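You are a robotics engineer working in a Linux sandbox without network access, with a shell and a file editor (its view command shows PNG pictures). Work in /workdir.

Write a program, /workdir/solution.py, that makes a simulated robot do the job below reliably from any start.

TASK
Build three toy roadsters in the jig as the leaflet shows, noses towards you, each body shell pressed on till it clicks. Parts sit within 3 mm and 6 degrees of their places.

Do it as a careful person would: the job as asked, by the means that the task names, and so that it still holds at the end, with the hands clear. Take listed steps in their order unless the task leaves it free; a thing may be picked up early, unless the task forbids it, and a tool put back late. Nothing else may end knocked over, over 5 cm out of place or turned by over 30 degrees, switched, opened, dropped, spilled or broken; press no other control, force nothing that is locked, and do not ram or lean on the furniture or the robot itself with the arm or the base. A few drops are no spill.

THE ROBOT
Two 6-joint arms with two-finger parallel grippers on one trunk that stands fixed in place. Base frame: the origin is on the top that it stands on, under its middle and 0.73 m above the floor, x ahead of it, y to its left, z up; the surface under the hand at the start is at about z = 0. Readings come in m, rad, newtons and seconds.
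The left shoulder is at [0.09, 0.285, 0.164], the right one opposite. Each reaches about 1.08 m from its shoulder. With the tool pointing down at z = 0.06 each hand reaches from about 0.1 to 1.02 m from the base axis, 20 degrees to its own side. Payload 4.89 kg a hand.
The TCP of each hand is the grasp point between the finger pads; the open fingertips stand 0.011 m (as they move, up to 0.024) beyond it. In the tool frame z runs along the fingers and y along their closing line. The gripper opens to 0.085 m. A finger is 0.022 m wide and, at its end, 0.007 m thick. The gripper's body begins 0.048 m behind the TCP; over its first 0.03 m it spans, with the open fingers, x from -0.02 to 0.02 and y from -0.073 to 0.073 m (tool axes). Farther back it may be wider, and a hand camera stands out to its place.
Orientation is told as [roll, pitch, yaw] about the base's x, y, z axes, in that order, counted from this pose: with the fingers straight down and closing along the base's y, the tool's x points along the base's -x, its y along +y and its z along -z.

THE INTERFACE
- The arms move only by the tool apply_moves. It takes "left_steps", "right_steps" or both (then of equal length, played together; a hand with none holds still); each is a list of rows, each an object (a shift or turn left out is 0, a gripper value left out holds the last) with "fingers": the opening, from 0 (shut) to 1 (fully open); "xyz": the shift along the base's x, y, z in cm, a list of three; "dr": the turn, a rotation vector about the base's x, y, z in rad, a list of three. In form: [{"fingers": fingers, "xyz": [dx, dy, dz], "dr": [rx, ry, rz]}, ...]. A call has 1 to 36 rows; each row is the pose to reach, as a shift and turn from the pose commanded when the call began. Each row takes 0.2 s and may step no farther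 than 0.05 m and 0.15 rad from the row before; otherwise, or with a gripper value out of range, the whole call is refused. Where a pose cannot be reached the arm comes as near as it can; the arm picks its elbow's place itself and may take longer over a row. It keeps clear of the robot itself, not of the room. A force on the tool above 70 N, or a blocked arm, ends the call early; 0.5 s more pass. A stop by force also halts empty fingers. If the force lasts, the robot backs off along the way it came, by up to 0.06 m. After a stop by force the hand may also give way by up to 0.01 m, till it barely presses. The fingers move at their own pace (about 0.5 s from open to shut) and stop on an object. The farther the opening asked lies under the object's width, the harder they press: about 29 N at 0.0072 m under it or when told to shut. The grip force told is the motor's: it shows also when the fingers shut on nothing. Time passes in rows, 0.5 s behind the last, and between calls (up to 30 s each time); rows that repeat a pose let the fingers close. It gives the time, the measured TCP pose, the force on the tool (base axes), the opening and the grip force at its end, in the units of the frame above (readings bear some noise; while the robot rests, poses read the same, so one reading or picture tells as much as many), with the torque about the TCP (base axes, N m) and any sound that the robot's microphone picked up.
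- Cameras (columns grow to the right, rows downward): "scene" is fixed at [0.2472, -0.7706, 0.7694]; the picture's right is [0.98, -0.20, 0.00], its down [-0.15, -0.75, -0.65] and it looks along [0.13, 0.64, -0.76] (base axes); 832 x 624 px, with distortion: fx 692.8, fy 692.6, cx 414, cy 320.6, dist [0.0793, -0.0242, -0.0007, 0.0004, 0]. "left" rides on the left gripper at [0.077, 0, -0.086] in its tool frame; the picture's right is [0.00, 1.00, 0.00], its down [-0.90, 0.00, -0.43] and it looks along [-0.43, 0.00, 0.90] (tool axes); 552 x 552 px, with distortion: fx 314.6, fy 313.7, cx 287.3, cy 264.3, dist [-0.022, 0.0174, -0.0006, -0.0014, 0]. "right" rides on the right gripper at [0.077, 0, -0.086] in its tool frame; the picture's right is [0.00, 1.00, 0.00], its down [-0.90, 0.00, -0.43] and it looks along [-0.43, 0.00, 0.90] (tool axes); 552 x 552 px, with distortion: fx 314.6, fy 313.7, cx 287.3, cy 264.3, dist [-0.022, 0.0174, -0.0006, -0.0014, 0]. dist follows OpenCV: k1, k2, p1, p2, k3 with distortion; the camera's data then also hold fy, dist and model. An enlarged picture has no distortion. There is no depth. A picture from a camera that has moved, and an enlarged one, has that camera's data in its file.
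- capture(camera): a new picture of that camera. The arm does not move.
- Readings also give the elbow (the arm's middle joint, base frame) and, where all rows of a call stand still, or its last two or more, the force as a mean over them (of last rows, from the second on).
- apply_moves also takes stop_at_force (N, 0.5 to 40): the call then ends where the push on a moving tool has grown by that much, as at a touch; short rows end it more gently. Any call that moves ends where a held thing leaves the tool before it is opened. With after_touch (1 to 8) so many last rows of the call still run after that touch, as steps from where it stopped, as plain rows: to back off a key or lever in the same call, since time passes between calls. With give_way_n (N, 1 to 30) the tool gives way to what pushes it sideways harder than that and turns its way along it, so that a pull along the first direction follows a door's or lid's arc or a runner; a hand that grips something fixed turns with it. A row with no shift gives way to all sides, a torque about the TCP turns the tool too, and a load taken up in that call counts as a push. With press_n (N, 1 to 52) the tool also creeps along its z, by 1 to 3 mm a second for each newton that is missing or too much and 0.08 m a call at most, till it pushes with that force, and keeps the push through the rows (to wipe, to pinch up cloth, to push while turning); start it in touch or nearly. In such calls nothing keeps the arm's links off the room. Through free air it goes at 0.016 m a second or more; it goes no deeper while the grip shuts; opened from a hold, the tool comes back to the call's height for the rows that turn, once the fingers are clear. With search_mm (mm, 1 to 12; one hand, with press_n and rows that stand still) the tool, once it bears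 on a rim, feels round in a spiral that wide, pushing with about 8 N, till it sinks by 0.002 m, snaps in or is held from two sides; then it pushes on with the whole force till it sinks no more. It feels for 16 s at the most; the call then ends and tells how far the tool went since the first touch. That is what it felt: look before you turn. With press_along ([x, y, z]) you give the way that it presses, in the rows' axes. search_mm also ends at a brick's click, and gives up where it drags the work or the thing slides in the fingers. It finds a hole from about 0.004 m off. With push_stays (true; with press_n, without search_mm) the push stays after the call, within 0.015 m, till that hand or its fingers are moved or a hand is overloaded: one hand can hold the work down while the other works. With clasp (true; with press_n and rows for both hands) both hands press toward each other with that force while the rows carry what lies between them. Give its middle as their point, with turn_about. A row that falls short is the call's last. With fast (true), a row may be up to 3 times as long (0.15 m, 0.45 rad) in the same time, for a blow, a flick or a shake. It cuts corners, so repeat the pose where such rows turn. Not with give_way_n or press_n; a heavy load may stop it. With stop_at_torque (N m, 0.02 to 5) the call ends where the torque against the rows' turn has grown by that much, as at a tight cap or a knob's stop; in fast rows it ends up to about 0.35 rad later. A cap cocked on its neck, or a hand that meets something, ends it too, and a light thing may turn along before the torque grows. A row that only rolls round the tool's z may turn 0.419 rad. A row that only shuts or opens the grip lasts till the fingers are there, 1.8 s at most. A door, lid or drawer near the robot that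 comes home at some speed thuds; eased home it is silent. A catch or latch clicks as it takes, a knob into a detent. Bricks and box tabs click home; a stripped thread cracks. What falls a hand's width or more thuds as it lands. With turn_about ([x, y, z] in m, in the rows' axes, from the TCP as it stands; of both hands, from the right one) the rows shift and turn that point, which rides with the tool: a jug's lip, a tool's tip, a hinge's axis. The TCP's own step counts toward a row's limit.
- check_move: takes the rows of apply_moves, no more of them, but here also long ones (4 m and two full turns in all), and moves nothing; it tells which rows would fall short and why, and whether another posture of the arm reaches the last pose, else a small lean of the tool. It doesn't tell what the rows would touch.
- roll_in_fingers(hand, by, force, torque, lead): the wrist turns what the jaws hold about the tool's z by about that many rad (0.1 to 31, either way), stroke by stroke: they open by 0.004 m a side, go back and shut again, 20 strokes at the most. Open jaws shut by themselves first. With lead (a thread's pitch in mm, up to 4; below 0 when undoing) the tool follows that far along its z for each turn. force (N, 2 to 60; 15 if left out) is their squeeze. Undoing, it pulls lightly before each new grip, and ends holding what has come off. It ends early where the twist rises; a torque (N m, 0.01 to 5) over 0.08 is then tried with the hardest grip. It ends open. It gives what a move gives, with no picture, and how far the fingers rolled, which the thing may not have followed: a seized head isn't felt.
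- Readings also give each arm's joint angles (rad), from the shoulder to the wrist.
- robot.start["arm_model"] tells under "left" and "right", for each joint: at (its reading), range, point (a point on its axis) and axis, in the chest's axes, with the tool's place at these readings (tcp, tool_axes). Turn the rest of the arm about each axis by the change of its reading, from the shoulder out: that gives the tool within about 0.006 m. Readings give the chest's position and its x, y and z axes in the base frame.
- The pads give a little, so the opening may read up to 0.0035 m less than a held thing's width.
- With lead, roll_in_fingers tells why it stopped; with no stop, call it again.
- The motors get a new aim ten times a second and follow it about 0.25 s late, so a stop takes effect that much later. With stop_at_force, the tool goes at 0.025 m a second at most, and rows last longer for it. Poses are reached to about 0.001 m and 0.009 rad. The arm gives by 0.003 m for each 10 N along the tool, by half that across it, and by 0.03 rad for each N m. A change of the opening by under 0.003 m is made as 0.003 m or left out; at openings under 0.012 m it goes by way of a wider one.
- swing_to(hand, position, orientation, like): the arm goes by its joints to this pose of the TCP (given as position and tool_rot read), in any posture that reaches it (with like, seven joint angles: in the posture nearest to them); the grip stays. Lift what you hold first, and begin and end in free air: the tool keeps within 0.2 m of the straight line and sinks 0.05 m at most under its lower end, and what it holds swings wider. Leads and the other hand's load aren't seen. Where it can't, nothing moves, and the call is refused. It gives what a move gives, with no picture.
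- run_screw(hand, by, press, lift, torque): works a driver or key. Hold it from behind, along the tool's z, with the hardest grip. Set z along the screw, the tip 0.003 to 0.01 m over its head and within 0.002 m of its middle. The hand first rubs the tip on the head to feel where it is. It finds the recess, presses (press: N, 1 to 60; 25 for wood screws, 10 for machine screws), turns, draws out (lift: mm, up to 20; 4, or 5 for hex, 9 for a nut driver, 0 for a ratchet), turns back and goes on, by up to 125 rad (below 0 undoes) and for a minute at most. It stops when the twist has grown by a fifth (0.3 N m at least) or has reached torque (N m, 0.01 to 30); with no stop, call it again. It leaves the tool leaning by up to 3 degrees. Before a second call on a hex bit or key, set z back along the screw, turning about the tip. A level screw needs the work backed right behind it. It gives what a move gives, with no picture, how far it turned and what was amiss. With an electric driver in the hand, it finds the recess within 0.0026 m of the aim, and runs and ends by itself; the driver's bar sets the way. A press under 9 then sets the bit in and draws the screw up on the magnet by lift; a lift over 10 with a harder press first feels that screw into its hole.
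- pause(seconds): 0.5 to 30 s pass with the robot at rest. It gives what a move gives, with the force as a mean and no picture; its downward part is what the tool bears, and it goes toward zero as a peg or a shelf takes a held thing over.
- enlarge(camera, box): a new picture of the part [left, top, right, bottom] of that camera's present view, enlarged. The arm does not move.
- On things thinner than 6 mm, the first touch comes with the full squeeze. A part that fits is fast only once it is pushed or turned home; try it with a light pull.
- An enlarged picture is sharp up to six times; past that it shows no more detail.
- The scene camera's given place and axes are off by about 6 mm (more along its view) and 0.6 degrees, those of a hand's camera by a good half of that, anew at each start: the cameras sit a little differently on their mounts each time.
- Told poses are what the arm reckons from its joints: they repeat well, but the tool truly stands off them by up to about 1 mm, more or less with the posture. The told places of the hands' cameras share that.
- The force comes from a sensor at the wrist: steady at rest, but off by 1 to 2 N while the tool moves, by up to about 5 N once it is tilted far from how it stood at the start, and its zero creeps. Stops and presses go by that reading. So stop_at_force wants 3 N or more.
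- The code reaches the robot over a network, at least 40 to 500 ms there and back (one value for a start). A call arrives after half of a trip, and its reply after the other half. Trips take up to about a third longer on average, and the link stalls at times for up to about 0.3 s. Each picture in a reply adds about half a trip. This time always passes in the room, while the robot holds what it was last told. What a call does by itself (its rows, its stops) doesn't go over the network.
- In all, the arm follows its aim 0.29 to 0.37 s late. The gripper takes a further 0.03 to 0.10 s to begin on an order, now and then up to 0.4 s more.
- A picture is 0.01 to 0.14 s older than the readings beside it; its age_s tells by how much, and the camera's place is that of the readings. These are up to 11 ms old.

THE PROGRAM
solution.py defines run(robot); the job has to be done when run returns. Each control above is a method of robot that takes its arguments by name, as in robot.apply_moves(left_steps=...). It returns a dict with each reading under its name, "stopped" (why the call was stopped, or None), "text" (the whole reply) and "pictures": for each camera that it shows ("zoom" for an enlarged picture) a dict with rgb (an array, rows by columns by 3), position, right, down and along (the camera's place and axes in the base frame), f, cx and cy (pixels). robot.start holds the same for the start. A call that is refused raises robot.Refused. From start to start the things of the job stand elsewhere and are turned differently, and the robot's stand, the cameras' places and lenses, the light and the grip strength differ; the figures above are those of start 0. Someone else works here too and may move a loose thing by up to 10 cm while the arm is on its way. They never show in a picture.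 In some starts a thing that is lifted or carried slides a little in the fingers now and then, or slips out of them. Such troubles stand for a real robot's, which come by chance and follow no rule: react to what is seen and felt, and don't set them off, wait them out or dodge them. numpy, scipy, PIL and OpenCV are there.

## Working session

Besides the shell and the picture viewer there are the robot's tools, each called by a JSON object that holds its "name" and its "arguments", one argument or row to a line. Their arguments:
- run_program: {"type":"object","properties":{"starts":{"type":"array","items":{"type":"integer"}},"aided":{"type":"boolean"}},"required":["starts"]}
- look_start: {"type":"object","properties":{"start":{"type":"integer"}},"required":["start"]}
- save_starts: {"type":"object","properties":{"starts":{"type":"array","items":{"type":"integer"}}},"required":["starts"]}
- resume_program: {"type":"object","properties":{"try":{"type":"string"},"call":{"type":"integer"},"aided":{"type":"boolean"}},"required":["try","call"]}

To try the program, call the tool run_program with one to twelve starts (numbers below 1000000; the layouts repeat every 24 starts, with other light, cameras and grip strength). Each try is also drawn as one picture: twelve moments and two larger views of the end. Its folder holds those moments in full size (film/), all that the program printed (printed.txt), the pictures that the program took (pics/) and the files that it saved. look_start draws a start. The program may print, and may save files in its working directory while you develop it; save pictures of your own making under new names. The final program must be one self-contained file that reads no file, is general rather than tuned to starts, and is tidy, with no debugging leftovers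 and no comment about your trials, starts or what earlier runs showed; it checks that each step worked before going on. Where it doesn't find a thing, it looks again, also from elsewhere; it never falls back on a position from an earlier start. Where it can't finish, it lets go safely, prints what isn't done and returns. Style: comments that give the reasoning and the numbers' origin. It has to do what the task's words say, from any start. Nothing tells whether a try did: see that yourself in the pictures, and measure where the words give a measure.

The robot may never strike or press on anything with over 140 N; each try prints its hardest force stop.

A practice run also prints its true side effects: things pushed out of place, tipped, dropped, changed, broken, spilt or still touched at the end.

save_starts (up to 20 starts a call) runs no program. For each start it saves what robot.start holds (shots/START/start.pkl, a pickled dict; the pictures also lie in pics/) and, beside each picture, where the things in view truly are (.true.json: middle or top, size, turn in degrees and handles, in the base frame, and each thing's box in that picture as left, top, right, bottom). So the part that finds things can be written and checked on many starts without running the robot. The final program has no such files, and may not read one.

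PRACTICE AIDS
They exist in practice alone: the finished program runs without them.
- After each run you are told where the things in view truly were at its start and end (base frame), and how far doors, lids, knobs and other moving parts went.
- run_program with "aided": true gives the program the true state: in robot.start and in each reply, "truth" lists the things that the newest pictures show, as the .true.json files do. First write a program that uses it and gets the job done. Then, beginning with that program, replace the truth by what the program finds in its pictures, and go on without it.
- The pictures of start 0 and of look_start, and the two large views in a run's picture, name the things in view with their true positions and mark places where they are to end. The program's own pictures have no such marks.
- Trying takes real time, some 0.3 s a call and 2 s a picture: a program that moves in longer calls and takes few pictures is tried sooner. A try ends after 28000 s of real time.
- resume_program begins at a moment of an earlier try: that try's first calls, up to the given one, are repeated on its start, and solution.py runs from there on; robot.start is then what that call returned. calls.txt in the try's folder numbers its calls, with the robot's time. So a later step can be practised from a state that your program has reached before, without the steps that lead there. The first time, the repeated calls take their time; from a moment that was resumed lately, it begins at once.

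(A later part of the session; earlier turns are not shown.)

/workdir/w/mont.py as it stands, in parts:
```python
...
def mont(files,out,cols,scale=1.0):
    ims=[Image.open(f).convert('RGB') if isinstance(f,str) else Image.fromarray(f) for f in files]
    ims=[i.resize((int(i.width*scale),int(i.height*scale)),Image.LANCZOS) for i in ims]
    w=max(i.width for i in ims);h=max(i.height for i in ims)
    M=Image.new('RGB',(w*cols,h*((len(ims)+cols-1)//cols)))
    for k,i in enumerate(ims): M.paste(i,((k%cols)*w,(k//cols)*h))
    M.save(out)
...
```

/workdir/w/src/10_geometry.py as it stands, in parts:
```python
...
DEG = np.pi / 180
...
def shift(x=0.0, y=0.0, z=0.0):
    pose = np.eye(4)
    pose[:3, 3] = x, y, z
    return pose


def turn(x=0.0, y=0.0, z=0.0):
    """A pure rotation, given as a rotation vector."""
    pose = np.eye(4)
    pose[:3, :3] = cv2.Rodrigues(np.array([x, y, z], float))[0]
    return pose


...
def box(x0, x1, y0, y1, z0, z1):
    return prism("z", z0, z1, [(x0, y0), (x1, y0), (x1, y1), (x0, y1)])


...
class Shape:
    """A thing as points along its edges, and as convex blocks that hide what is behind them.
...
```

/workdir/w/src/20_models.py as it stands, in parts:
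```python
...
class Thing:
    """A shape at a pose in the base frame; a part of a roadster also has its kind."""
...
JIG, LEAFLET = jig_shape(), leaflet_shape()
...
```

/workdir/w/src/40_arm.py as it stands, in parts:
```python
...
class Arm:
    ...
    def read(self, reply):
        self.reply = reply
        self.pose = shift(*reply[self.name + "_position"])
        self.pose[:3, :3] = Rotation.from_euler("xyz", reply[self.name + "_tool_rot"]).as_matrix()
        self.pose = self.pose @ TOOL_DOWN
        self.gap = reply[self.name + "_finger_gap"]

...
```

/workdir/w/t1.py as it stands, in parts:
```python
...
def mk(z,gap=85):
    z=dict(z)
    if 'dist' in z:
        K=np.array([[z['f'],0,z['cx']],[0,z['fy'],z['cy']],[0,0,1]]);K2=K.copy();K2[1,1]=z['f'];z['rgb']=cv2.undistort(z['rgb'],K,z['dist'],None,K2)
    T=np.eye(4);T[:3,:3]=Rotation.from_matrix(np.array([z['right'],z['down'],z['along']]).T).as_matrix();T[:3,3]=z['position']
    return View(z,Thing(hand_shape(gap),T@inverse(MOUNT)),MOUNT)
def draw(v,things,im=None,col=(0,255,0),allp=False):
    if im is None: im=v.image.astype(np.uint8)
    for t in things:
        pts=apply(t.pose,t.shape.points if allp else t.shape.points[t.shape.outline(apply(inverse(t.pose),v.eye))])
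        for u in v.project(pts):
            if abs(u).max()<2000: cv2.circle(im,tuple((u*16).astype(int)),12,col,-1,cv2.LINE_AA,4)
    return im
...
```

```bash
cd /workdir; cat w/src/30_vision.py w/src/40_arm.py
```

```text
# ---------------------------------------------------------------- seeing
# Things are found by their edges, not by their shade: glare can make the black chassis as bright
# as the table, and shadow can make the tub as dark.

EDGE_FLOOR = 1.5    # grey levels per pixel; a camera's grain stays below this after smoothing


def edge_field(image, blur):
    """Per pixel, the squared colour gradient as a vector at twice its angle.

    Doubling the angle makes dark-to-light and light-to-dark alike, so an edge's strength across a
    given normal is a dot product with `doubled(normal)`.
    """
    image = cv2.GaussianBlur(image, (0, 0), blur)
    gx, gy = (cv2.Sobel(image, -1, dx, 1 - dx, scale=1 / 8) for dx in (1, 0))
    return np.dstack([(gx * gx - gy * gy).mean(2), (2 * gx * gy).mean(2)])


def doubled(normals):
    x, y = normals.T
    return np.stack([x * x - y * y, 2 * x * y], axis=1).astype(np.float32)


def sample(image, pixels):
    return cv2.remap(image, pixels.astype(np.float32), None, cv2.INTER_LINEAR)


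class View:
    """An enlarged (so undistorted) picture from a hand's camera, and where it was taken from."""

    def __init__(self, picture, hand, mount):
        self.rgb = picture["rgb"]
        self.f, self.centre = picture["f"], np.array([picture["cx"], picture["cy"]], np.float32)
        self.hand = hand
        self.camera = hand.pose @ mount
        self.eye = self.camera[:3, 3]
        # The square root lifts the faint edges within dark parts.
        self.image = np.sqrt(self.rgb.astype(np.float32) * 255)
        self.field = edge_field(self.image, 0.9)

    def pixels(self, seen):
        """Where points that are given in the camera's frame appear."""
        return self.centre + self.f * seen[..., :2] / np.maximum(seen[..., 2:], 0.01)

    def project(self, points):
        return self.pixels(apply(inverse(self.camera), points))

    def normals(self, points, tangents):
        along = unit(self.project(points + 1e-4 * tangents) - self.project(points))
        return along[:, ::-1] * [1, -1]

    def scale(self, point):
        """Pixels per metre at that point."""
        return self.f / max((point - self.eye) @ self.camera[:3, 2], 0.05)

    def shows(self, points, screens=()):
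        """Which points are within the picture and behind neither the hand nor any of the screens."""
        pixels = self.project(points)
        shown = ((pixels > 3) & (pixels < np.array(self.rgb.shape[1::-1]) - 4)).all(1)
        for screen in (self.hand, *screens):
            shown[shown] = ~screen.hides(self.eye, points[shown])
        return shown

    def outline(self, things, screens=()):
        """Points, tangents and weights of the contours of the things that should be in sight."""
        found = []
        for thing in things:
            shape = thing.shape
            index = shape.outline(apply(inverse(thing.pose), self.eye))
            others = [other for other in (*things, *screens) if other is not thing]
            index = index[self.shows(apply(thing.pose, shape.points[index]), others)]
            found.append((apply(thing.pose, shape.points[index]),
                          shape.tangents[index] @ thing.pose[:3, :3].T, shape.weights[index]))
        return [np.concatenate(column) for column in zip(*found)]

    def nearest_edges(self, points, tangents, reach):
        """For each contour point: its normal, and the offset (px) and strength of an edge along it."""
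        normals = self.normals(points, tangents)
        span = max(3, int(reach * self.scale(points.mean(0))))
        steps = np.arange(-span, span + 1)
        across = sample(self.field, self.project(points)[:, None] + steps[:, None] * normals[:, None])
        profile = np.sqrt(np.maximum(np.einsum("nsk,nk->ns", across, doubled(normals)), 0))
        before, here, after = profile[:, :-2], profile[:, 1:-1], profile[:, 2:]
        peaks = np.where((here > before) & (here >= after) & (here > EDGE_FLOOR), here, 0)
        best = np.arange(len(points)), (peaks * np.exp(-1.5 * (steps[1:-1] / span) ** 2)).argmax(1)
        vertex = 0.5 * (before - after)[best] / np.minimum((before - 2 * here + after)[best], -1e-6)
        return normals, steps[1:-1][best[1]] + np.clip(vertex, -1, 1), peaks[best]

    def support(self, things, screens=()):
        """The share of the things' contours that lies on an edge of the picture, within 0.5 mm."""
        points, tangents, weights = self.outline(things, screens)
        if weights.sum() < 20:
            return 0.0
        _, offsets, strengths = self.nearest_edges(points, tangents, 0.7 * MM)
        near = np.abs(offsets) < max(1.0, 0.5 * MM * self.scale(points.mean(0)))
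        return np.average(near * np.minimum(strengths / (2 * EDGE_FLOOR), 1), weights=weights)

    def coarse_field(self, point, step):
        """An edge field in which all edges count alike and are about a step wide, and its zoom."""
        size = self.image.shape[1]
        zoom = round(size * min(1.0, 2.5 / (step * self.scale(point)))) / size
        small = cv2.resize(self.image, None, fx=zoom, fy=zoom, interpolation=cv2.INTER_AREA)
        field = edge_field(small, 0.7)
        field /= np.linalg.norm(field, axis=2, keepdims=True) + (3 * EDGE_FLOOR) ** 2
        return cv2.GaussianBlur(field, (0, 0), 0.7), zoom


def spread(x, y, z, roll, pitch, yaw):
    """How far a pose may be off, in mm and degrees."""
    return np.array([x * MM, y * MM, z * MM, roll * DEG, pitch * DEG, yaw * DEG])


def align(views, things, frame, doubt, reaches, screens=()):
    """The rigid motion that lays the things' contours on the edges in the views.

    `doubt` is the motion's expected size along and about the axes of `frame`. Edges are sought
    within each of the `reaches` (mm) in turn; far ones count less, so clutter does not pull.
    """
    x = np.zeros(6)

    def motion(x):
        return frame @ nudge(x) @ inverse(frame)

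    for reach in reaches:
        moved = [thing.at(motion(x) @ thing.pose) for thing in things]
        probes = [motion(x + 1e-5 * axis) @ inverse(motion(x)) for axis in np.eye(6)]
        hessian, gradient = np.diag(doubt ** -2.0), -x / doubt ** 2
        for view in views:
            points, tangents, weights = view.outline(moved, screens)
            if len(points) < 10:
                continue
            normals, offsets, strengths = view.nearest_edges(points, tangents, reach * MM)
            pixels = view.project(points)
            slopes = np.stack([((view.project(apply(probe, points)) - pixels) * normals).sum(1) / 1e-5
                               for probe in probes], axis=1)
            noise = max(0.6, 0.4 * reach * MM * view.scale(points.mean(0)))
            weights = weights * np.minimum(strengths / (4 * EDGE_FLOOR), 1) / (noise ** 2 + offsets ** 2)
            # Neighbouring points err alike: about six of them are worth one measurement.
            hessian += slopes.T @ (slopes * weights[:, None]) / 6
            gradient += slopes.T @ (weights * offsets) / 6
        x += np.linalg.solve(hessian, gradient)
    return motion(x)


def sweep(view, shape, poses, shifts, step, screens=()):
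    """How well the shape matches at each of the poses (rows), moved by each shift (columns)."""
    field, zoom = view.coarse_field(poses[0][:3, 3], step)
    moves = (shifts @ view.camera[:3, :3]).astype(np.float32)[:, None]
    scores = np.zeros((len(poses), len(shifts)))
    for row, pose in zip(scores, poses):
        index = shape.outline(apply(inverse(pose), view.eye), at_most=160)
        for screen in screens:
            index = index[~screen.hides(view.eye, apply(pose, shape.points[index]))]
        if len(index) < 10:
            continue
        points = apply(pose, shape.points[index])
        normals = view.normals(points, shape.tangents[index] @ pose[:3, :3].T)
        pixels = view.pixels(apply(inverse(view.camera), points).astype(np.float32) + moves)
        weights = shape.weights[index, None] / shape.weights[index].sum()
        met = sample(field, (pixels + 0.5) * zoom - 0.5)
        row[:] = met.reshape(len(shifts), -1) @ (doubled(normals) * weights).astype(np.float32).ravel()
    return scores


def grid(half_x, half_y, step):
    """Level shifts that cover a rectangle."""
    xs, ys = (np.arange(-round(half / step), round(half / step) + 1) * step for half in (half_x, half_y))
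    return np.array([(x, y, 0.0) for x in xs for y in ys])


def turned(pose, angle):
    """The pose, turned about the vertical through its origin."""
    return shift(*pose[:3, 3]) @ turn(z=angle) @ shift(*-pose[:3, 3]) @ pose


def best_matches(view, shape, poses, shifts, step, count=1, screens=()):
    """The (score, pose) of the best few matches of a sweep that are not the same match again."""
    scores = sweep(view, shape, poses, shifts, step, screens)
    matches = []
    for flat in np.argsort(-scores, axis=None)[:60 * count]:
        row, column = np.unravel_index(flat, scores.shape)
        pose = shift(*shifts[column]) @ poses[row]
        if all(np.linalg.norm(apply(pose - other, shape.corners), axis=1).max() > 3 * step
               for _, other in matches):
            matches.append((scores[row, column], pose))
            if len(matches) == count:
                break
    return matches


# ---------------------------------------------------------------- the arms

TOOL_DOWN = np.diag([-1.0, 1.0, -1.0, 1.0])
WIDE_OPEN = 0.085
# Link lengths from robot.start["arm_model"]: upper arm, forearm, the wrist's offset to the side and
# ahead, and wrist to TCP; then the last joint's range, less 0.1 rad.
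UPPER_ARM, FOREARM, WRIST_ASIDE, WRIST_AHEAD, TOOL_LENGTH = 0.425, 0.392, 0.134, 0.1, 0.242
ROLL_LIMIT = 2.95
# Balls (x, y, z, radius in the tool frame) round fingers, knuckles, palm, camera and wrist.
HAND_BALLS = np.array([(0, 0.03, 0, 0.02), (0, -0.03, 0, 0.02), (0, 0.047, -0.055, 0.026),
                       (0, -0.047, -0.055, 0.026), (0, 0, -0.11, 0.045), (0.08, 0, -0.098, 0.035),
                       (0, 0, -0.17, 0.05), (0, 0, -TOOL_LENGTH, 0.06)])
ROW_SHIFT, ROW_TURN, ROWS_PER_CALL = 0.045, 0.14, 36    # just inside the limits of apply_moves

Posture = collections.namedtuple("Posture", "yaw stretch balls shoulder")


def tool_pose(position, yaw=0.0, lean=0.0):
    """Fingers down, turned by yaw and leant about their closing line; lean > 0 lifts the camera."""
    return shift(*position) @ turn(z=yaw) @ turn(y=lean) @ TOOL_DOWN


def difference(pose, origin):
    """The shift and the rotation vector, in base axes, that lead from origin to pose."""
    return np.concatenate([pose[:3, 3] - origin[:3, 3], rotation_vector(pose @ inverse(origin))])


def displaced(pose, change):
    """The inverse of `difference`."""
    return shift(*pose[:3, 3] + change[:3]) @ turn(*change[3:]) @ shift(*-pose[:3, 3]) @ pose


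class Arm:
    """One arm with its gripper and camera."""

    def __init__(self, robot, name):
        self.robot, self.name = robot, name
        self.base = np.add(robot.start["chest position"], robot.start["arm_model"][name]["point"][0])
        self.side = np.sign(self.base[1])
        self.read(robot.start)
        self.aim = self.pose
        self.lens = robot.start["pictures"][name]
        # The told mount looks 25.5 degrees inwards; the true one is found by `calibrate`.
        self.told_mount = shift(0.077, 0, -0.086) @ turn(y=-25.5 * DEG) @ turn(z=90 * DEG)
        self.mount = self.told_mount
        # Folded beside the stand, with the shoulder turned away from the parts.
        self.rest = tool_pose((-0.05, 0.2 * self.side, 0.25), -1.5 * self.side)

    def read(self, reply):
        self.reply = reply
        self.pose = shift(*reply[self.name + "_position"])
        self.pose[:3, :3] = Rotation.from_euler("xyz", reply[self.name + "_tool_rot"]).as_matrix()
        self.pose = self.pose @ TOOL_DOWN
        self.gap = reply[self.name + "_finger_gap"]

    def posture(self, pose):
        """The arm at a tool pose, elbow up, or None if out of reach.

        Gives the hand's yaw as the joints wind it, the distance from shoulder to wrist, balls round
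        hand and wrist, and the shoulder's place.
        """
        down = pose[:3, 2]
        wrist = pose[:3, 3] - TOOL_LENGTH * down - self.base
        radius = np.hypot(*wrist[:2])
        if radius < WRIST_ASIDE + 0.02:
            return None
        swing = np.arctan2(wrist[1], wrist[0]) + self.side * np.arcsin(WRIST_ASIDE / radius)
        across = np.array([-np.sin(swing), np.cos(swing), 0.0])
        ahead = unit(np.cross(down, across))
        roll = np.arctan2(np.cross(ahead, pose[:3, 0]) @ down, -ahead @ pose[:3, 0])
        shoulder = -self.side * WRIST_ASIDE * across
        joint = wrist - WRIST_AHEAD * ahead
        stretch = np.linalg.norm(joint - shoulder)
        if abs(roll) > ROLL_LIMIT or stretch > UPPER_ARM + FOREARM - 0.008:
            return None
        balls = np.vstack([np.column_stack([apply(pose, HAND_BALLS[:, :3]), HAND_BALLS[:, 3]]),
                           (*self.base + joint, 0.06), (*self.base + joint - shoulder, 0.06)])
        yaw = swing + roll + wrap(heading(pose) - swing - roll)
        return Posture(yaw, stretch, balls, self.base + shoulder)

    def line(self, start, end, pace=ROW_SHIFT):
        """Rows along a straight line, turning the way round that the last joint allows."""
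        ends = [self.posture(pose) for pose in (start, end)]
        yaws = [heading(start), heading(start) + wrap(heading(end) - heading(start))]
        if all(ends):
            yaws = [posture.yaw for posture in ends]
        a, b = (np.concatenate([pose[:3, 3], [yaw], rotation_vector(turn(z=-yaw) @ pose @ TOOL_DOWN)])
                for pose, yaw in zip((start, end), yaws))
        rows = int(max(np.linalg.norm((b - a)[:3]) / pace, np.linalg.norm((b - a)[3:]) / ROW_TURN)) + 1
        return [shift(*x[:3]) @ turn(z=x[3]) @ turn(*x[4:]) @ TOOL_DOWN
                for x in np.linspace(a, b, rows + 1)[1:]]

    def way(self, *stops, pace=ROW_SHIFT):
        """Rows through the stops; each is held for a row, or the lagging arm would cut the corner."""
        rows, start = [], self.aim
        for stop in stops:
            if stop is stops[-1] or not np.allclose(stop, start, atol=1e-3):
                rows += self.line(start, stop, pace) + [stop]
                start = stop
        return rows

    def steps(self, poses, gap=None):
        changes = [difference(pose, self.aim) for pose in poses]
        fingers = {} if gap is None else {"fingers": float(min(gap / WIDE_OPEN, 1.0))}
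        return {self.name + "_steps": [{"xyz": (100 * change[:3]).tolist(), "dr": change[3:].tolist(),
                                        **fingers} for change in changes]}

    def reaches(self, poses):
        """Whether the robot itself finds that it can follow these rows."""
        picked = poses[::-1][::len(poses) // ROWS_PER_CALL + 1][::-1]
        try:
            return "fall short" not in self.robot.check_move(**self.steps(picked))["text"]
        except self.robot.Refused:
            return False

    def follow(self, poses, gap=None, **options):
        """Play the rows; gives why they were stopped, or None."""
        for first in range(0, len(poses), ROWS_PER_CALL):
            rows = poses[first:first + ROWS_PER_CALL]
            self.read(self.robot.apply_moves(**self.steps(rows, gap), **options))
            # Rows count from the commanded pose, which is not told. The arm settles within 0.5 mm
            # and 0.005 rad of it, so only a greater miss shows that the command itself has changed.
            miss = difference(self.pose, rows[-1])
            changed = np.abs(miss) > [0.8 * MM] * 3 + [0.01] * 3
            self.aim = displaced(rows[-1], np.where(changed, miss, 0.2 * miss))
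            if self.reply["stopped"]:
                break
        return self.reply["stopped"]

    def move(self, *stops, gap=None, pace=ROW_SHIFT):
        return self.follow(self.way(*stops, pace=pace), gap)

    def feel(self, goal, force):
        """Go slowly to the goal; gives whether a touch of that force ended the move."""
        return bool(self.follow(self.way(goal, pace=2 * MM), stop_at_force=force))

    def set_gap(self, gap):
        self.follow([self.aim] * 3, gap)

    def look(self, points=None, box=None):
        """A view that is enlarged to just hold the points, or of a box of the picture."""
        size = self.lens["rgb"].shape[0]
        if box is None:
            seen = apply(inverse(self.pose @ self.mount), points)
            pixels = self.lens["f"] * seen[:, :2] / np.maximum(seen[:, 2:], 0.02)
            pixels = np.clip(pixels + (self.lens["cx"], self.lens["cy"]), 0, size)
            # A sixth of the picture is the smallest box that still gains detail.
            side = int(np.clip(np.ptp(pixels, axis=0).max() + 20, size / 6, size))
            corner = np.clip((pixels.min(0) + pixels.max(0) - side) / 2, 0, size - side).astype(int)
            box = [*corner.tolist(), *(corner + side).tolist()]
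        picture = self.robot.enlarge(camera=self.name, box=box)["pictures"]["zoom"]
        # The camera's axes are told with more digits than the tool's angles.
        axes = np.column_stack([picture["right"], picture["down"], picture["along"]])
        tool = self.pose.copy()
        tool[:3, :3] = Rotation.from_matrix(axes @ self.told_mount[:3, :3].T).as_matrix()
        return View(picture, Thing(hand_shape(round(self.gap / MM)), tool), self.mount)
```

```bash
cd /workdir; cat w/t1.py; cat w/t2.py; cat w/lib0.py; cat solution.py | tail -80
```

```text
import pickle,sys,time,glob
for f in sorted(glob.glob('/workdir/w/src/[123]*.py')): exec(open(f).read())
sys.path.insert(0,'/workdir/w'); from mont import mont
np.set_printoptions(suppress=True,precision=3)
MOUNT=shift(.077,0,-.086)@turn(y=-25.5*DEG)@turn(z=np.pi/2)
def mk(z,gap=85):
    z=dict(z)
    if 'dist' in z:
        K=np.array([[z['f'],0,z['cx']],[0,z['fy'],z['cy']],[0,0,1]]);K2=K.copy();K2[1,1]=z['f'];z['rgb']=cv2.undistort(z['rgb'],K,z['dist'],None,K2)
    T=np.eye(4);T[:3,:3]=Rotation.from_matrix(np.array([z['right'],z['down'],z['along']]).T).as_matrix();T[:3,3]=z['position']
    return View(z,Thing(hand_shape(gap),T@inverse(MOUNT)),MOUNT)
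def draw(v,things,im=None,col=(0,255,0),allp=False):
    if im is None: im=v.image.astype(np.uint8)
    for t in things:
        pts=apply(t.pose,t.shape.points if allp else t.shape.points[t.shape.outline(apply(inverse(t.pose),v.eye))])
        for u in v.project(pts):
            if abs(u).max()<2000: cv2.circle(im,tuple((u*16).astype(int)),12,col,-1,cv2.LINE_AA,4)
    return im
def scan(v,kind,rest,screens):
    out=[]
    field,zoom=v.coarse_field(v.eye*[1,1,0],3*MM)
    busy=cv2.GaussianBlur(np.linalg.norm(field,axis=2),(0,0),12*MM*v.scale(v.eye*[1,1,0])*zoom)
    for c in grid(.3,.6,.12)+[.33,0,0]:
        sh=grid(.06,.06,3*MM); sh=sh[v.shows(sh+c+[0,0,.01],screens)]
        if not len(sh): continue
        sh=sh[sample(busy,(v.project(sh+c+[0,0,.01])*zoom)[None])[0]>.1]
        if not len(sh): continue
        out+=best_matches(v,kind.shape,[shift(*c)@turn(z=a*DEG)@rest for a in range(0,180 if kind is AXLE else 360,6)],sh,3*MM,6 if kind is AXLE else 3)
    return sorted(out,key=lambda m:-m[0])
if __name__=='__main__':
    L=pickle.load(open('runs/006_start9/log.pkl','rb'))
    leaf=Thing(LEAFLET,shift(.562,-.208)@turn(z=-18*DEG)@shift(-.0965))
    fixed=[Thing(Shape([prism("z", 0, 60, circle(0, 0, 60, 12)), box(-90, 75, -35, 35, 0, 100),box(-120, 30, -30, 30, 0, 700)],spacing=6),np.eye(4))]+[Thing(Shape([prism("z", 0, 25, circle(0, 0, 78)), prism("z", 0, 230, circle(0, 0, 64))],spacing=6),shift(.06,s*.42)) for s in (1,-1)]
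    ims=[]
    for i,kinds in ((1,(TUB,SHELL)),(5,(CHASSIS,AXLE)),(0,())):
        v=mk(L[i]); im=draw(v,[leaf,v.hand]+fixed,col=(255,0,0))
        for k in kinds:
            t=time.time(); ms=scan(v,k,shift(z=.013*(k is AXLE)),[leaf]+fixed); print(k.name,time.time()-t)
            for sc,p in ms[:9]:
                th=k.at(p); th.pose=align([v],[th],p,spread(4,4,5,.5,.5,5),(3,3,2,1.5))@p; su=v.support([th])
                print('  %.2f %.2f'%(sc,su),th.pose[:3,3],round(heading(th.pose)/DEG))
                if su>.6: draw(v,[th],im)
        ims.append(im)
    for s in (7,10,3):
        v=mk(pickle.load(open(f'shots/{s}/start.pkl','rb'))['pictures']['scene']); ims.append(draw(v,fixed,col=(255,0,0))[72:,:552])
    mont(ims,'w/a.png',3)
exec(open('/workdir/w/t1.py').read().split("if __name__")[0])
import json
xs=np.arange(95,140,4); tot=np.zeros((len(xs),5))
for s in range(24):
    d=pickle.load(open(f'shots/{s}/start.pkl','rb'))
    t=[t for c in ('scene','right') for t in json.load(open(f'shots/{s}/pics/000_{c}.true.json'))['things'] if 'leaflet' in t['name']]
    if not t: continue
    t=t[0]; v=mk(d['pictures']['right']); p=shift(*t['centre'][:2])@turn(z=(t['yaw']+90)*DEG)@shift(-.0965)
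    v2=mk(d['pictures']['scene'])
    for i,x in enumerate(xs):
        for j,z in enumerate((258,261,264,267,270)):
            S=Shape([prism("y", -210, 210, [(0, 0), (193, 0), (x, z)])], spacing=8)
            tot[i,j]+=sweep(v2,S,[p],grid(.015,.015,.003),.004).max()+sweep(v,S,[p],grid(.006,.006,.002),.003).max()
print(xs);print(tot)
import numpy as np, time, pickle, cv2
from scipy.spatial.transform import Rotation as Rot
R0=np.diag([-1.,1,-1])
def Rz(a): return Rot.from_rotvec([0,0,a]).as_matrix()
def Ry(a): return Rot.from_rotvec([0,a,0]).as_matrix()
def Rx(a): return Rot.from_rotvec([a,0,0]).as_matrix()
class B:
    def __init__(s,robot):
        s.r=robot; s.last=dict(robot.start); s.log=[]
    def pose(s,h):
        return np.array(s.last[h+'_position']),Rot.from_euler('xyz',s.last[h+'_tool_rot']).as_matrix()@R0
    def rows(s,h,way,fingers=None,step=0.045,hold=0):
        p0,Ra=s.pose(h); rows=[]; pp,Rp=p0,Ra
        for p,R in way:
            p=np.array(p,float); rv=Rot.from_matrix(R@Rp.T).as_rotvec()
            n=max(1,int(np.ceil(max(np.linalg.norm(p-pp)/step,np.linalg.norm(rv)/0.14))))
            for k in range(1,n+1):
                row={'xyz':((pp+(p-pp)*k/n-p0)*100).tolist(),'dr':Rot.from_matrix(Rot.from_rotvec(rv*k/n).as_matrix()@Rp@Ra.T).as_rotvec().tolist()}
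                if fingers is not None: row['fingers']=fingers
                rows.append(row)
            pp,Rp=p,R
        return rows+[rows[-1]]*hold
    def move(s,h,way,fingers=None,step=0.045,hold=0,**kw):
        t=time.time()
        r=s.r.apply_moves(**{h+'_steps':s.rows(h,way,fingers,step,hold)},**kw)
        s.last.update(r)
        p,R=s.pose(h)
        print('move',h,np.round(way[-1][0],4),'err',np.round((p-way[-1][0])*1e3,1),np.round(Rot.from_matrix(R@way[-1][1].T).as_rotvec(),3),'F',r[h+'_ft_force'],'gap',r[h+'_finger_gap'],r['stopped'],list(r.get('pictures',{})),'t',r['clock'],round(time.time()-t,1))
        return r
    def zoom(s,h,pt,half):
        p,R=s.pose(h); c=p+R@[0.077,0,-0.086]
        A=np.array([[0,1,0],[-0.9025,0,-0.4307],[-0.4307,0,0.9025]])@R.T
        q=A@(np.array(pt)-c); u=287.3+314.6*q[0]/q[2]; v=264.3+314.6*q[1]/q[2]; w=min(275,max(46,314.6*half/q[2]))
        u=np.clip(u,w,552-w); v=np.clip(v,w,552-w)
        r=s.r.enlarge(camera=h,box=[int(u-w),int(v-w),int(u-w)+int(2*w),int(v-w)+int(2*w)])
        z=r['pictures']['zoom']
        s.log.append(dict(h=h,p=p,R=R,q=s.last[h+'_joint angles'],gap=s.last[h+'_finger_gap'],truth=r.get('truth'),**z))
        print('  zoom cam in tool',np.round(R.T@(z['position']-p),4),np.round(R.T@z['along'],4),z['rgb'].shape,z['f'])
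        return r
    def save(s): pickle.dump(s.log,open('log.pkl','wb'))
    def way(self, *stops, pace=ROW_SHIFT):
        """Rows through the stops; each is held for a row, or the lagging arm would cut the corner."""
        rows, start = [], self.aim
        for stop in stops:
            if stop is stops[-1] or not np.allclose(stop, start, atol=1e-3):
                rows += self.line(start, stop, pace) + [stop]
                start = stop
        return rows

    def steps(self, poses, gap=None):
        changes = [difference(pose, self.aim) for pose in poses]
        fingers = {} if gap is None else {"fingers": float(min(gap / WIDE_OPEN, 1.0))}
        return {self.name + "_steps": [{"xyz": (100 * change[:3]).tolist(), "dr": change[3:].tolist(),
                                        **fingers} for change in changes]}

    def reaches(self, poses):
        """Whether the robot itself finds that it can follow these rows."""
        picked = poses[::-1][::len(poses) // ROWS_PER_CALL + 1][::-1]
        try:
            return "fall short" not in self.robot.check_move(**self.steps(picked))["text"]
        except self.robot.Refused:
            return False

    def follow(self, poses, gap=None, **options):
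        """Play the rows; gives why they were stopped, or None."""
        for first in range(0, len(poses), ROWS_PER_CALL):
            rows = poses[first:first + ROWS_PER_CALL]
            self.read(self.robot.apply_moves(**self.steps(rows, gap), **options))
            # Rows count from the commanded pose, which is not told. The arm settles within 0.5 mm
            # and 0.005 rad of it, so only a greater miss shows that the command itself has changed.
            miss = difference(self.pose, rows[-1])
            changed = np.abs(miss) > [0.8 * MM] * 3 + [0.01] * 3
            self.aim = displaced(rows[-1], np.where(changed, miss, 0.2 * miss))
            if self.reply["stopped"]:
                break
        return self.reply["stopped"]

    def move(self, *stops, gap=None, pace=ROW_SHIFT):
        return self.follow(self.way(*stops, pace=pace), gap)

    def feel(self, goal, force):
        """Go slowly to the goal; gives whether a touch of that force ended the move."""
        return bool(self.follow(self.way(goal, pace=2 * MM), stop_at_force=force))

    def set_gap(self, gap):
        self.follow([self.aim] * 3, gap)

    def look(self, points=None, box=None):
        """A view that is enlarged to just hold the points, or of a box of the picture."""
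        size = self.lens["rgb"].shape[0]
        if box is None:
            seen = apply(inverse(self.pose @ self.mount), points)
            pixels = self.lens["f"] * seen[:, :2] / np.maximum(seen[:, 2:], 0.02)
            pixels = np.clip(pixels + (self.lens["cx"], self.lens["cy"]), 0, size)
            # A sixth of the picture is the smallest box that still gains detail.
            side = int(np.clip(np.ptp(pixels, axis=0).max() + 20, size / 6, size))
            corner = np.clip((pixels.min(0) + pixels.max(0) - side) / 2, 0, size - side).astype(int)
            box = [*corner.tolist(), *(corner + side).tolist()]
        picture = self.robot.enlarge(camera=self.name, box=box)["pictures"]["zoom"]
        # The camera's axes are told with more digits than the tool's angles.
        axes = np.column_stack([picture["right"], picture["down"], picture["along"]])
        tool = self.pose.copy()
        tool[:3, :3] = Rotation.from_matrix(axes @ self.told_mount[:3, :3].T).as_matrix()
        return View(picture, Thing(hand_shape(round(self.gap / MM)), tool), self.mount)
def run(robot):
    import re
    L,R=Arm(robot,'left'),Arm(robot,'right')
    L.move(tool_pose((.3,.15,.3),-.7),L.rest); print(L.pose[:3,3],L.reply['left_joint angles'],L.posture(L.pose)[:2])
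    R.move(shift(z=.03)@R.aim,tool_pose((.3,-.1,.33)),tool_pose((.3,.1,.1))); 
    v=R.look(box=[0,0,552,552]); print(v.f,v.rgb.shape)
    def probe(A,c,ang,z,yaw,lean):
        d=np.array([np.cos(ang*DEG),np.sin(ang*DEG),0]); a=tool_pose(np.array([*c,z])+d*.27,yaw*DEG,lean*DEG); b=tool_pose(np.array([*c,z])+d*.05,yaw*DEG,lean*DEG)
        w=A.line(A.aim,a)
        t=robot.check_move(**A.steps([w[len(w)//2],a,b]))['text']
        m=re.search(r'\(row (\d): (.*?); short by ([\d.]+)',t)
        return '%d%s'%(50+1000*float(m.group(3)),'' if m.group(1)=='3' and 'body' in m.group(2) else '['+m.group(1)+m.group(2)[:28]+']') if m else 'ok'
    for c,ang in (((.06,.42),-45),((.06,.42),-90),((0,0),45),((0,0),0)):
        for z in (.026,.1):
            for lean in (0,20):
                print(c,ang,z,lean,[(yaw,probe(R,c,ang,z,yaw,lean)) for yaw in (-45,0,45,90,135,180)])
```

View /workdir/start0/pics/000_scene.png

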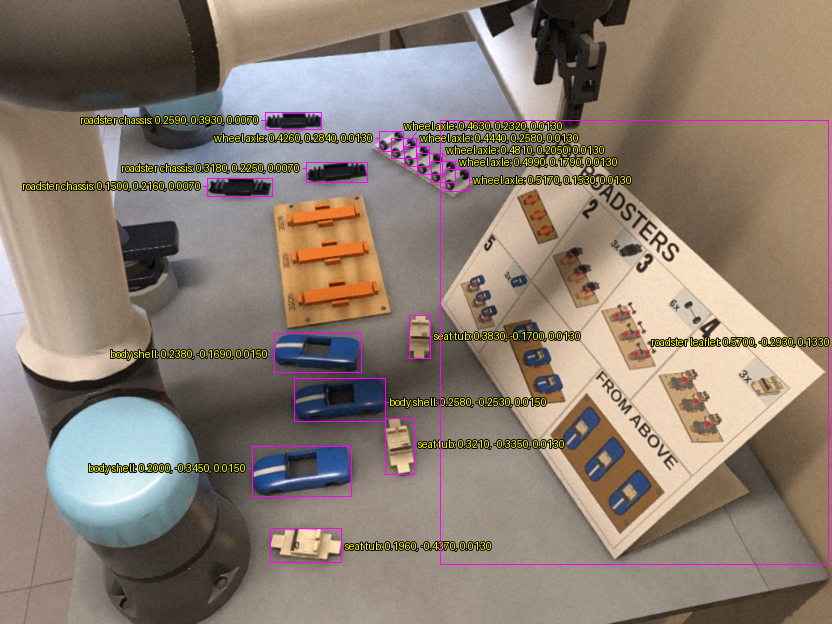

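```bash
cd /workdir; ls runs/*/ | head -60; ls runs/005_start7/pics | head -50; python3 -c "
import json
d=json.load(open('shots/7/pics/000_scene.true.json'))
print(json.dumps(d)[:3000])"; cat w/mont.py
```

```text
runs/003_start7/:
calls.txt
film
film.png
pics
printed.txt
solution.py

runs/004_start7/:
calls.txt
film
film.png
log.pkl
pics
printed.txt
solution.py

runs/005_start7/:
calls.txt
film
film.png
log.pkl
pics
printed.txt
solution.py

runs/006_start9/:
calls.txt
film
film.png
log.pkl
pics
printed.txt
solution.py

runs/007_start16/:
calls.txt
film
film.png
pics
printed.txt
solution.py
000_left.json
000_left.png
000_right.json
000_right.png
000_scene.json
000_scene.png
004_zoom.json
004_zoom.png
005_zoom.json
005_zoom.png
006_zoom.json
006_zoom.png
008_zoom.json
008_zoom.png
010_zoom.json
010_zoom.png
011_zoom.json
011_zoom.png
012_zoom.json
012_zoom.png
015_zoom.json
015_zoom.png
018_zoom.json
018_zoom.png
022_zoom.json
022_zoom.png
024_zoom.json
024_zoom.png
027_zoom.json
027_zoom.png
029_zoom.json
029_zoom.png
032_zoom.json
032_zoom.png
{"time_s": 0.0, "things": [{"name": "roadster chassis", "centre": [0.127, 0.159, 0.007], "size": [0.036, 0.104, 0.014], "yaw": -66.0, "tilt": 0, "foot_top_z": [0.0, 0.014], "box": [213, 483, 259, 560]}, {"name": "wheel axle", "centre": [0.421, 0.281, 0.013], "size": [0.046, 0.018, 0.018], "yaw": 33.0, "tilt": 2, "foot_top_z": [0.004, 0.022], "box": [154, 311, 179, 340]}, {"name": "wheel axle", "centre": [0.439, 0.254, 0.013], "size": [0.046, 0.018, 0.018], "yaw": 33.0, "tilt": 2, "foot_top_z": [0.004, 0.022], "box": [173, 300, 198, 330]}, {"name": "seat tub", "centre": [0.323, -0.258, 0.013], "size": [0.028, 0.077, 0.026], "yaw": 2.0, "tilt": 0, "foot_top_z": [0.0, 0.026], "box": [502, 362, 556, 386]}, {"name": "roadster chassis",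 "centre": [0.316, 0.247, 0.007], "size": [0.036, 0.104, 0.014], "yaw": -87.0, "tilt": 0, "foot_top_z": [0.0, 0.014], "box": [169, 359, 198, 427]}, {"name": "wheel axle", "centre": [0.456, 0.228, 0.013], "size": [0.046, 0.018, 0.018], "yaw": 33.0, "tilt": 2, "foot_top_z": [0.004, 0.022], "box": [192, 289, 216, 318]}, {"name": "wheel axle", "centre": [0.474, 0.201, 0.013], "size": [0.046, 0.018, 0.018], "yaw": 33.0, "tilt": 2, "foot_top_z": [0.004, 0.022], "box": [210, 278, 235, 308]}, {"name": "seat tub", "centre": [0.362, -0.354, 0.013], "size": [0.028, 0.077, 0.026], "yaw": 8.0, "tilt": 0, "foot_top_z": [0.0, 0.026], "box": [564, 337, 587, 361]}, {"name": "roadster chassis", "centre": [0.2, 0.319, 0.007], "size": [0.036, 0.104, 0.014], "yaw": -90.0, "tilt": 0, "foot_top_z": [0.0, 0.014], "box": [106, 437, 139, 509]}, {"name": "wheel axle", "centre": [0.491, 0.174, 0.013], "size": [0.046, 0.018, 0.018], "yaw": 33.0, "tilt": 2, "foot_top_z": [0.004, 0.022], "box": [229, 269, 253, 297]}, {"name": "wheel axle", "centre": [0.509, 0.147, 0.013], "size": [0.046, 0.018, 0.018], "yaw": 33.0, "tilt": 2, "foot_top_z": [0.004, 0.022], "box": [247, 258, 271, 287]}, {"name": "seat tub", "centre": [0.361, -0.456, 0.013], "size": [0.028, 0.077, 0.026], "yaw": -99.0, "tilt": 0, "foot_top_z": [0.0, 0.026]}, {"name": "body shell", "centre": [0.22, -0.216, 0.015], "size": [0.046, 0.114, 0.029], "yaw": -99.0, "tilt": 0, "foot_top_z": [0.0, 0.029], "box": [489, 402, 525, 486]}, {"name": "body shell", "centre": [0.201, -0.297, 0.015], "size": [0.046, 0.114, 0.029], "yaw": -81.0, "tilt": 0, "foot_top_z": [0.0, 0.029], "box": [541, 412, 586, 484]}, {"name": "roadster leaflet", "centre": [0.574, -0.336, 0.133], "size": [0.42, 0.193, 0.265], "yaw": -75.0, "tilt": 0, "foot_top_z": [0.0, 0.265], "box":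 [419, 51, 725, 313]}, {"name": "axle rack", "centre": [0.465, 0.215, 0.004], "size": [0.2, 0.06, 0.007], "yaw": -57.0, "tilt": 0, "foot_top_z": [0.0, 0.007], "box": [146, 255, 280, 351]}]}
import sys
from PIL import Image
def mont(files,out,cols,scale=1.0):
    ims=[Image.open(f).convert('RGB') if isinstance(f,str) else Image.fromarray(f) for f in files]
    ims=[i.resize((int(i.width*scale),int(i.height*scale)),Image.LANCZOS) for i in ims]
    w=max(i.width for i in ims);h=max(i.height for i in ims)
    M=Image.new('RGB',(w*cols,h*((len(ims)+cols-1)//cols)))
    for k,i in enumerate(ims): M.paste(i,((k%cols)*w,(k//cols)*h))
    M.save(out)
if __name__=='__main__':
    mont(sys.argv[4:],sys.argv[1],int(sys.argv[2]),float(sys.argv[3]))
```

```bash
cd /workdir; python3 w/mont.py w/a.png 4 0.7 $(ls runs/005_start7/pics/*zoom.png | head -12); python3 w/mont.py w/b.png 4 0.7 $(ls runs/004_start7/pics/*zoom.png | head -12)
```

```text
(no output)
```

View /workdir/w/a.png

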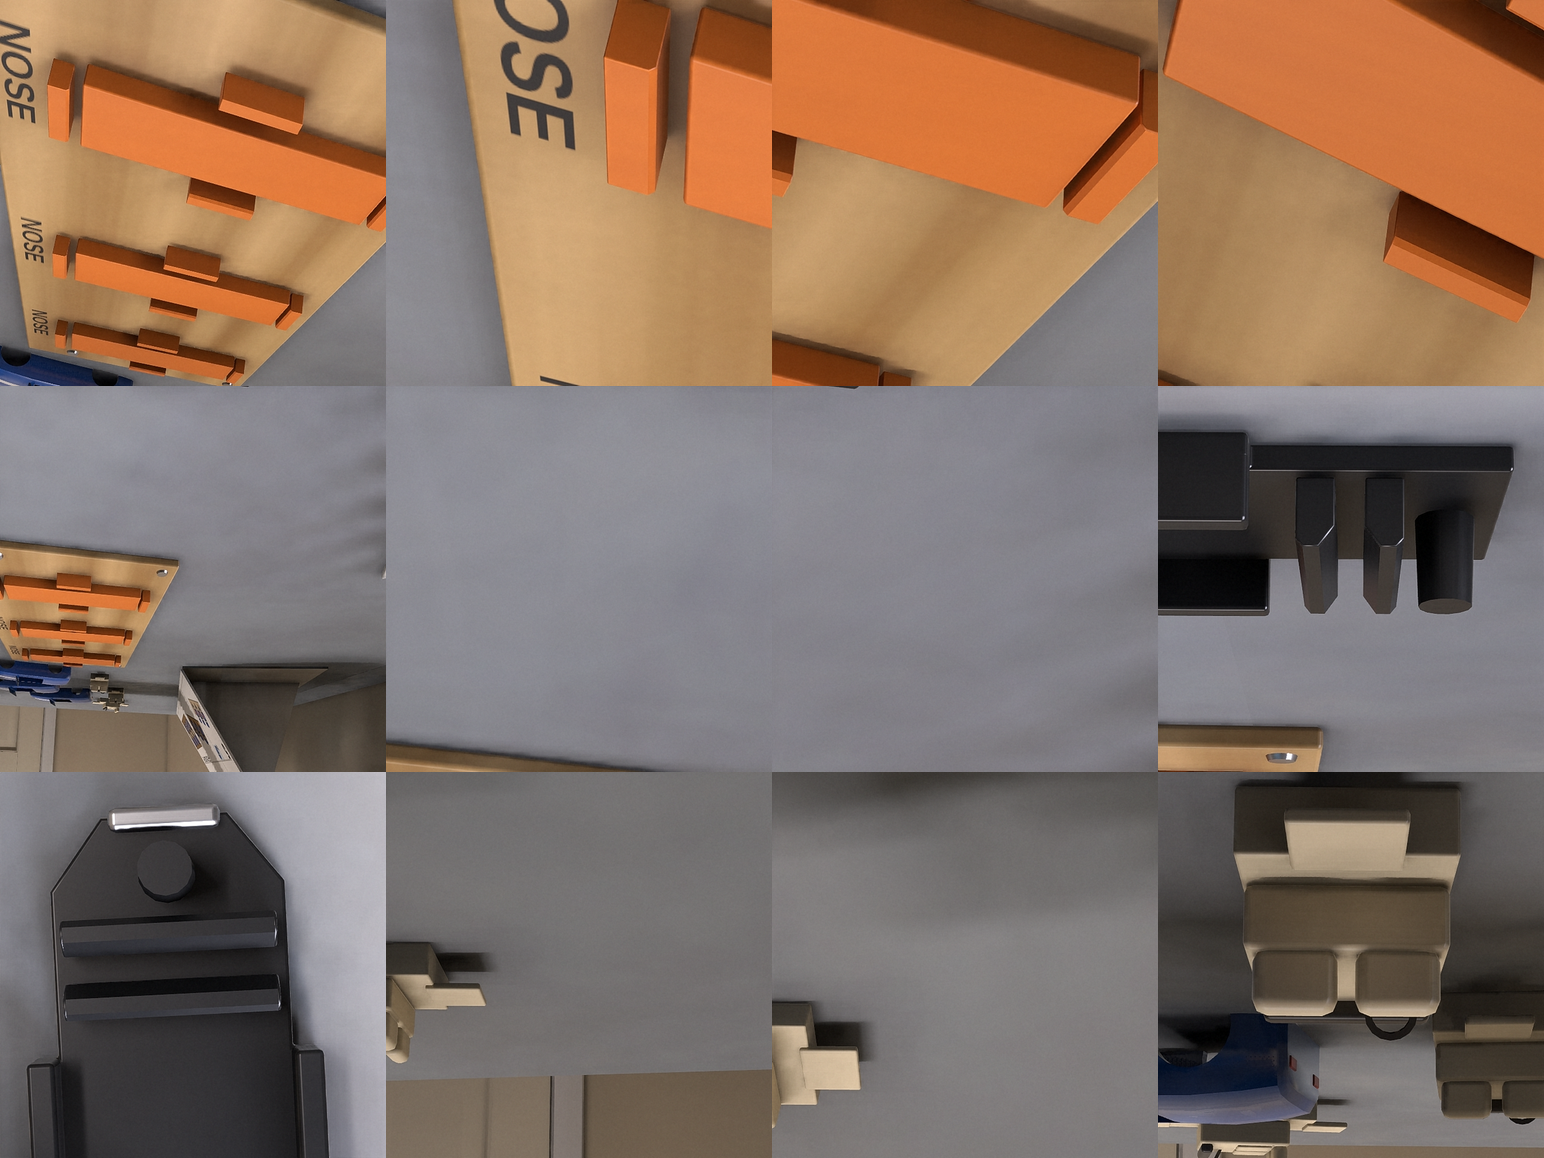

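```bash
cd /workdir; cat > w/t2.py <<'E'
exec(open('/workdir/w/t1.py').read().split("if __name__")[0])
import json
ims=[]
for s in (0,3,7,9,12,16):
    d=pickle.load(open(f'shots/{s}/start.pkl','rb'))
    t=[t for c in ('scene','right') for t in json.load(open(f'shots/{s}/pics/000_{c}.true.json'))['things'] if 'leaflet' in t['name']]
    if not t: continue
    t=t[0]; print(s,t); p=shift(*t['centre'][:2])@turn(z=(t['yaw']+90)*DEG)@shift(-.0965)
    v2=mk(d['pictures']['scene'])
    ims.append(draw(v2,[Thing(LEAFLET,p),Thing(Shape([box(-130,60,-60,60,0,120)],spacing=6),np.eye(4))],allp=True))
mont(ims,'w/a.png',3,.7)
E
python3 w/t2.py
```

```text
0 {'name': 'roadster leaflet', 'centre': [0.57, -0.293, 0.133], 'size': [0.42, 0.193, 0.265], 'yaw': -76.0, 'tilt': 0, 'foot_top_z': [0.0, 0.265], 'box': [440, 120, 828, 564]}
3 {'name': 'roadster leaflet', 'centre': [0.549, -0.331, 0.133], 'size': [0.42, 0.193, 0.265], 'yaw': -103.0, 'tilt': 0, 'foot_top_z': [0.0, 0.265], 'box': [533, 219, 828, 508]}
7 {'name': 'roadster leaflet', 'centre': [0.574, -0.336, 0.133], 'size': [0.42, 0.193, 0.265], 'yaw': -75.0, 'tilt': 0, 'foot_top_z': [0.0, 0.265], 'box': [419, 51, 725, 313]}
9 {'name': 'roadster leaflet', 'centre': [0.562, -0.208, 0.133], 'size': [0.42, 0.193, 0.265], 'yaw': -108.0, 'tilt': 0, 'foot_top_z': [0.0, 0.265], 'box': [446, 115, 788, 360]}
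12 {'name': 'roadster leaflet', 'centre': [0.567, -0.333, 0.133], 'size': [0.42, 0.193, 0.265], 'yaw': -88.0, 'tilt': 0, 'foot_top_z': [0.0, 0.265], 'box': [361, 131, 527, 318]}
16 {'name': 'roadster leaflet', 'centre': [0.547, -0.337, 0.133], 'size': [0.42, 0.193, 0.265], 'yaw': -94.0, 'tilt': 0, 'foot_top_z': [0.0, 0.265], 'box': [540, 107, 847, 582]}
```

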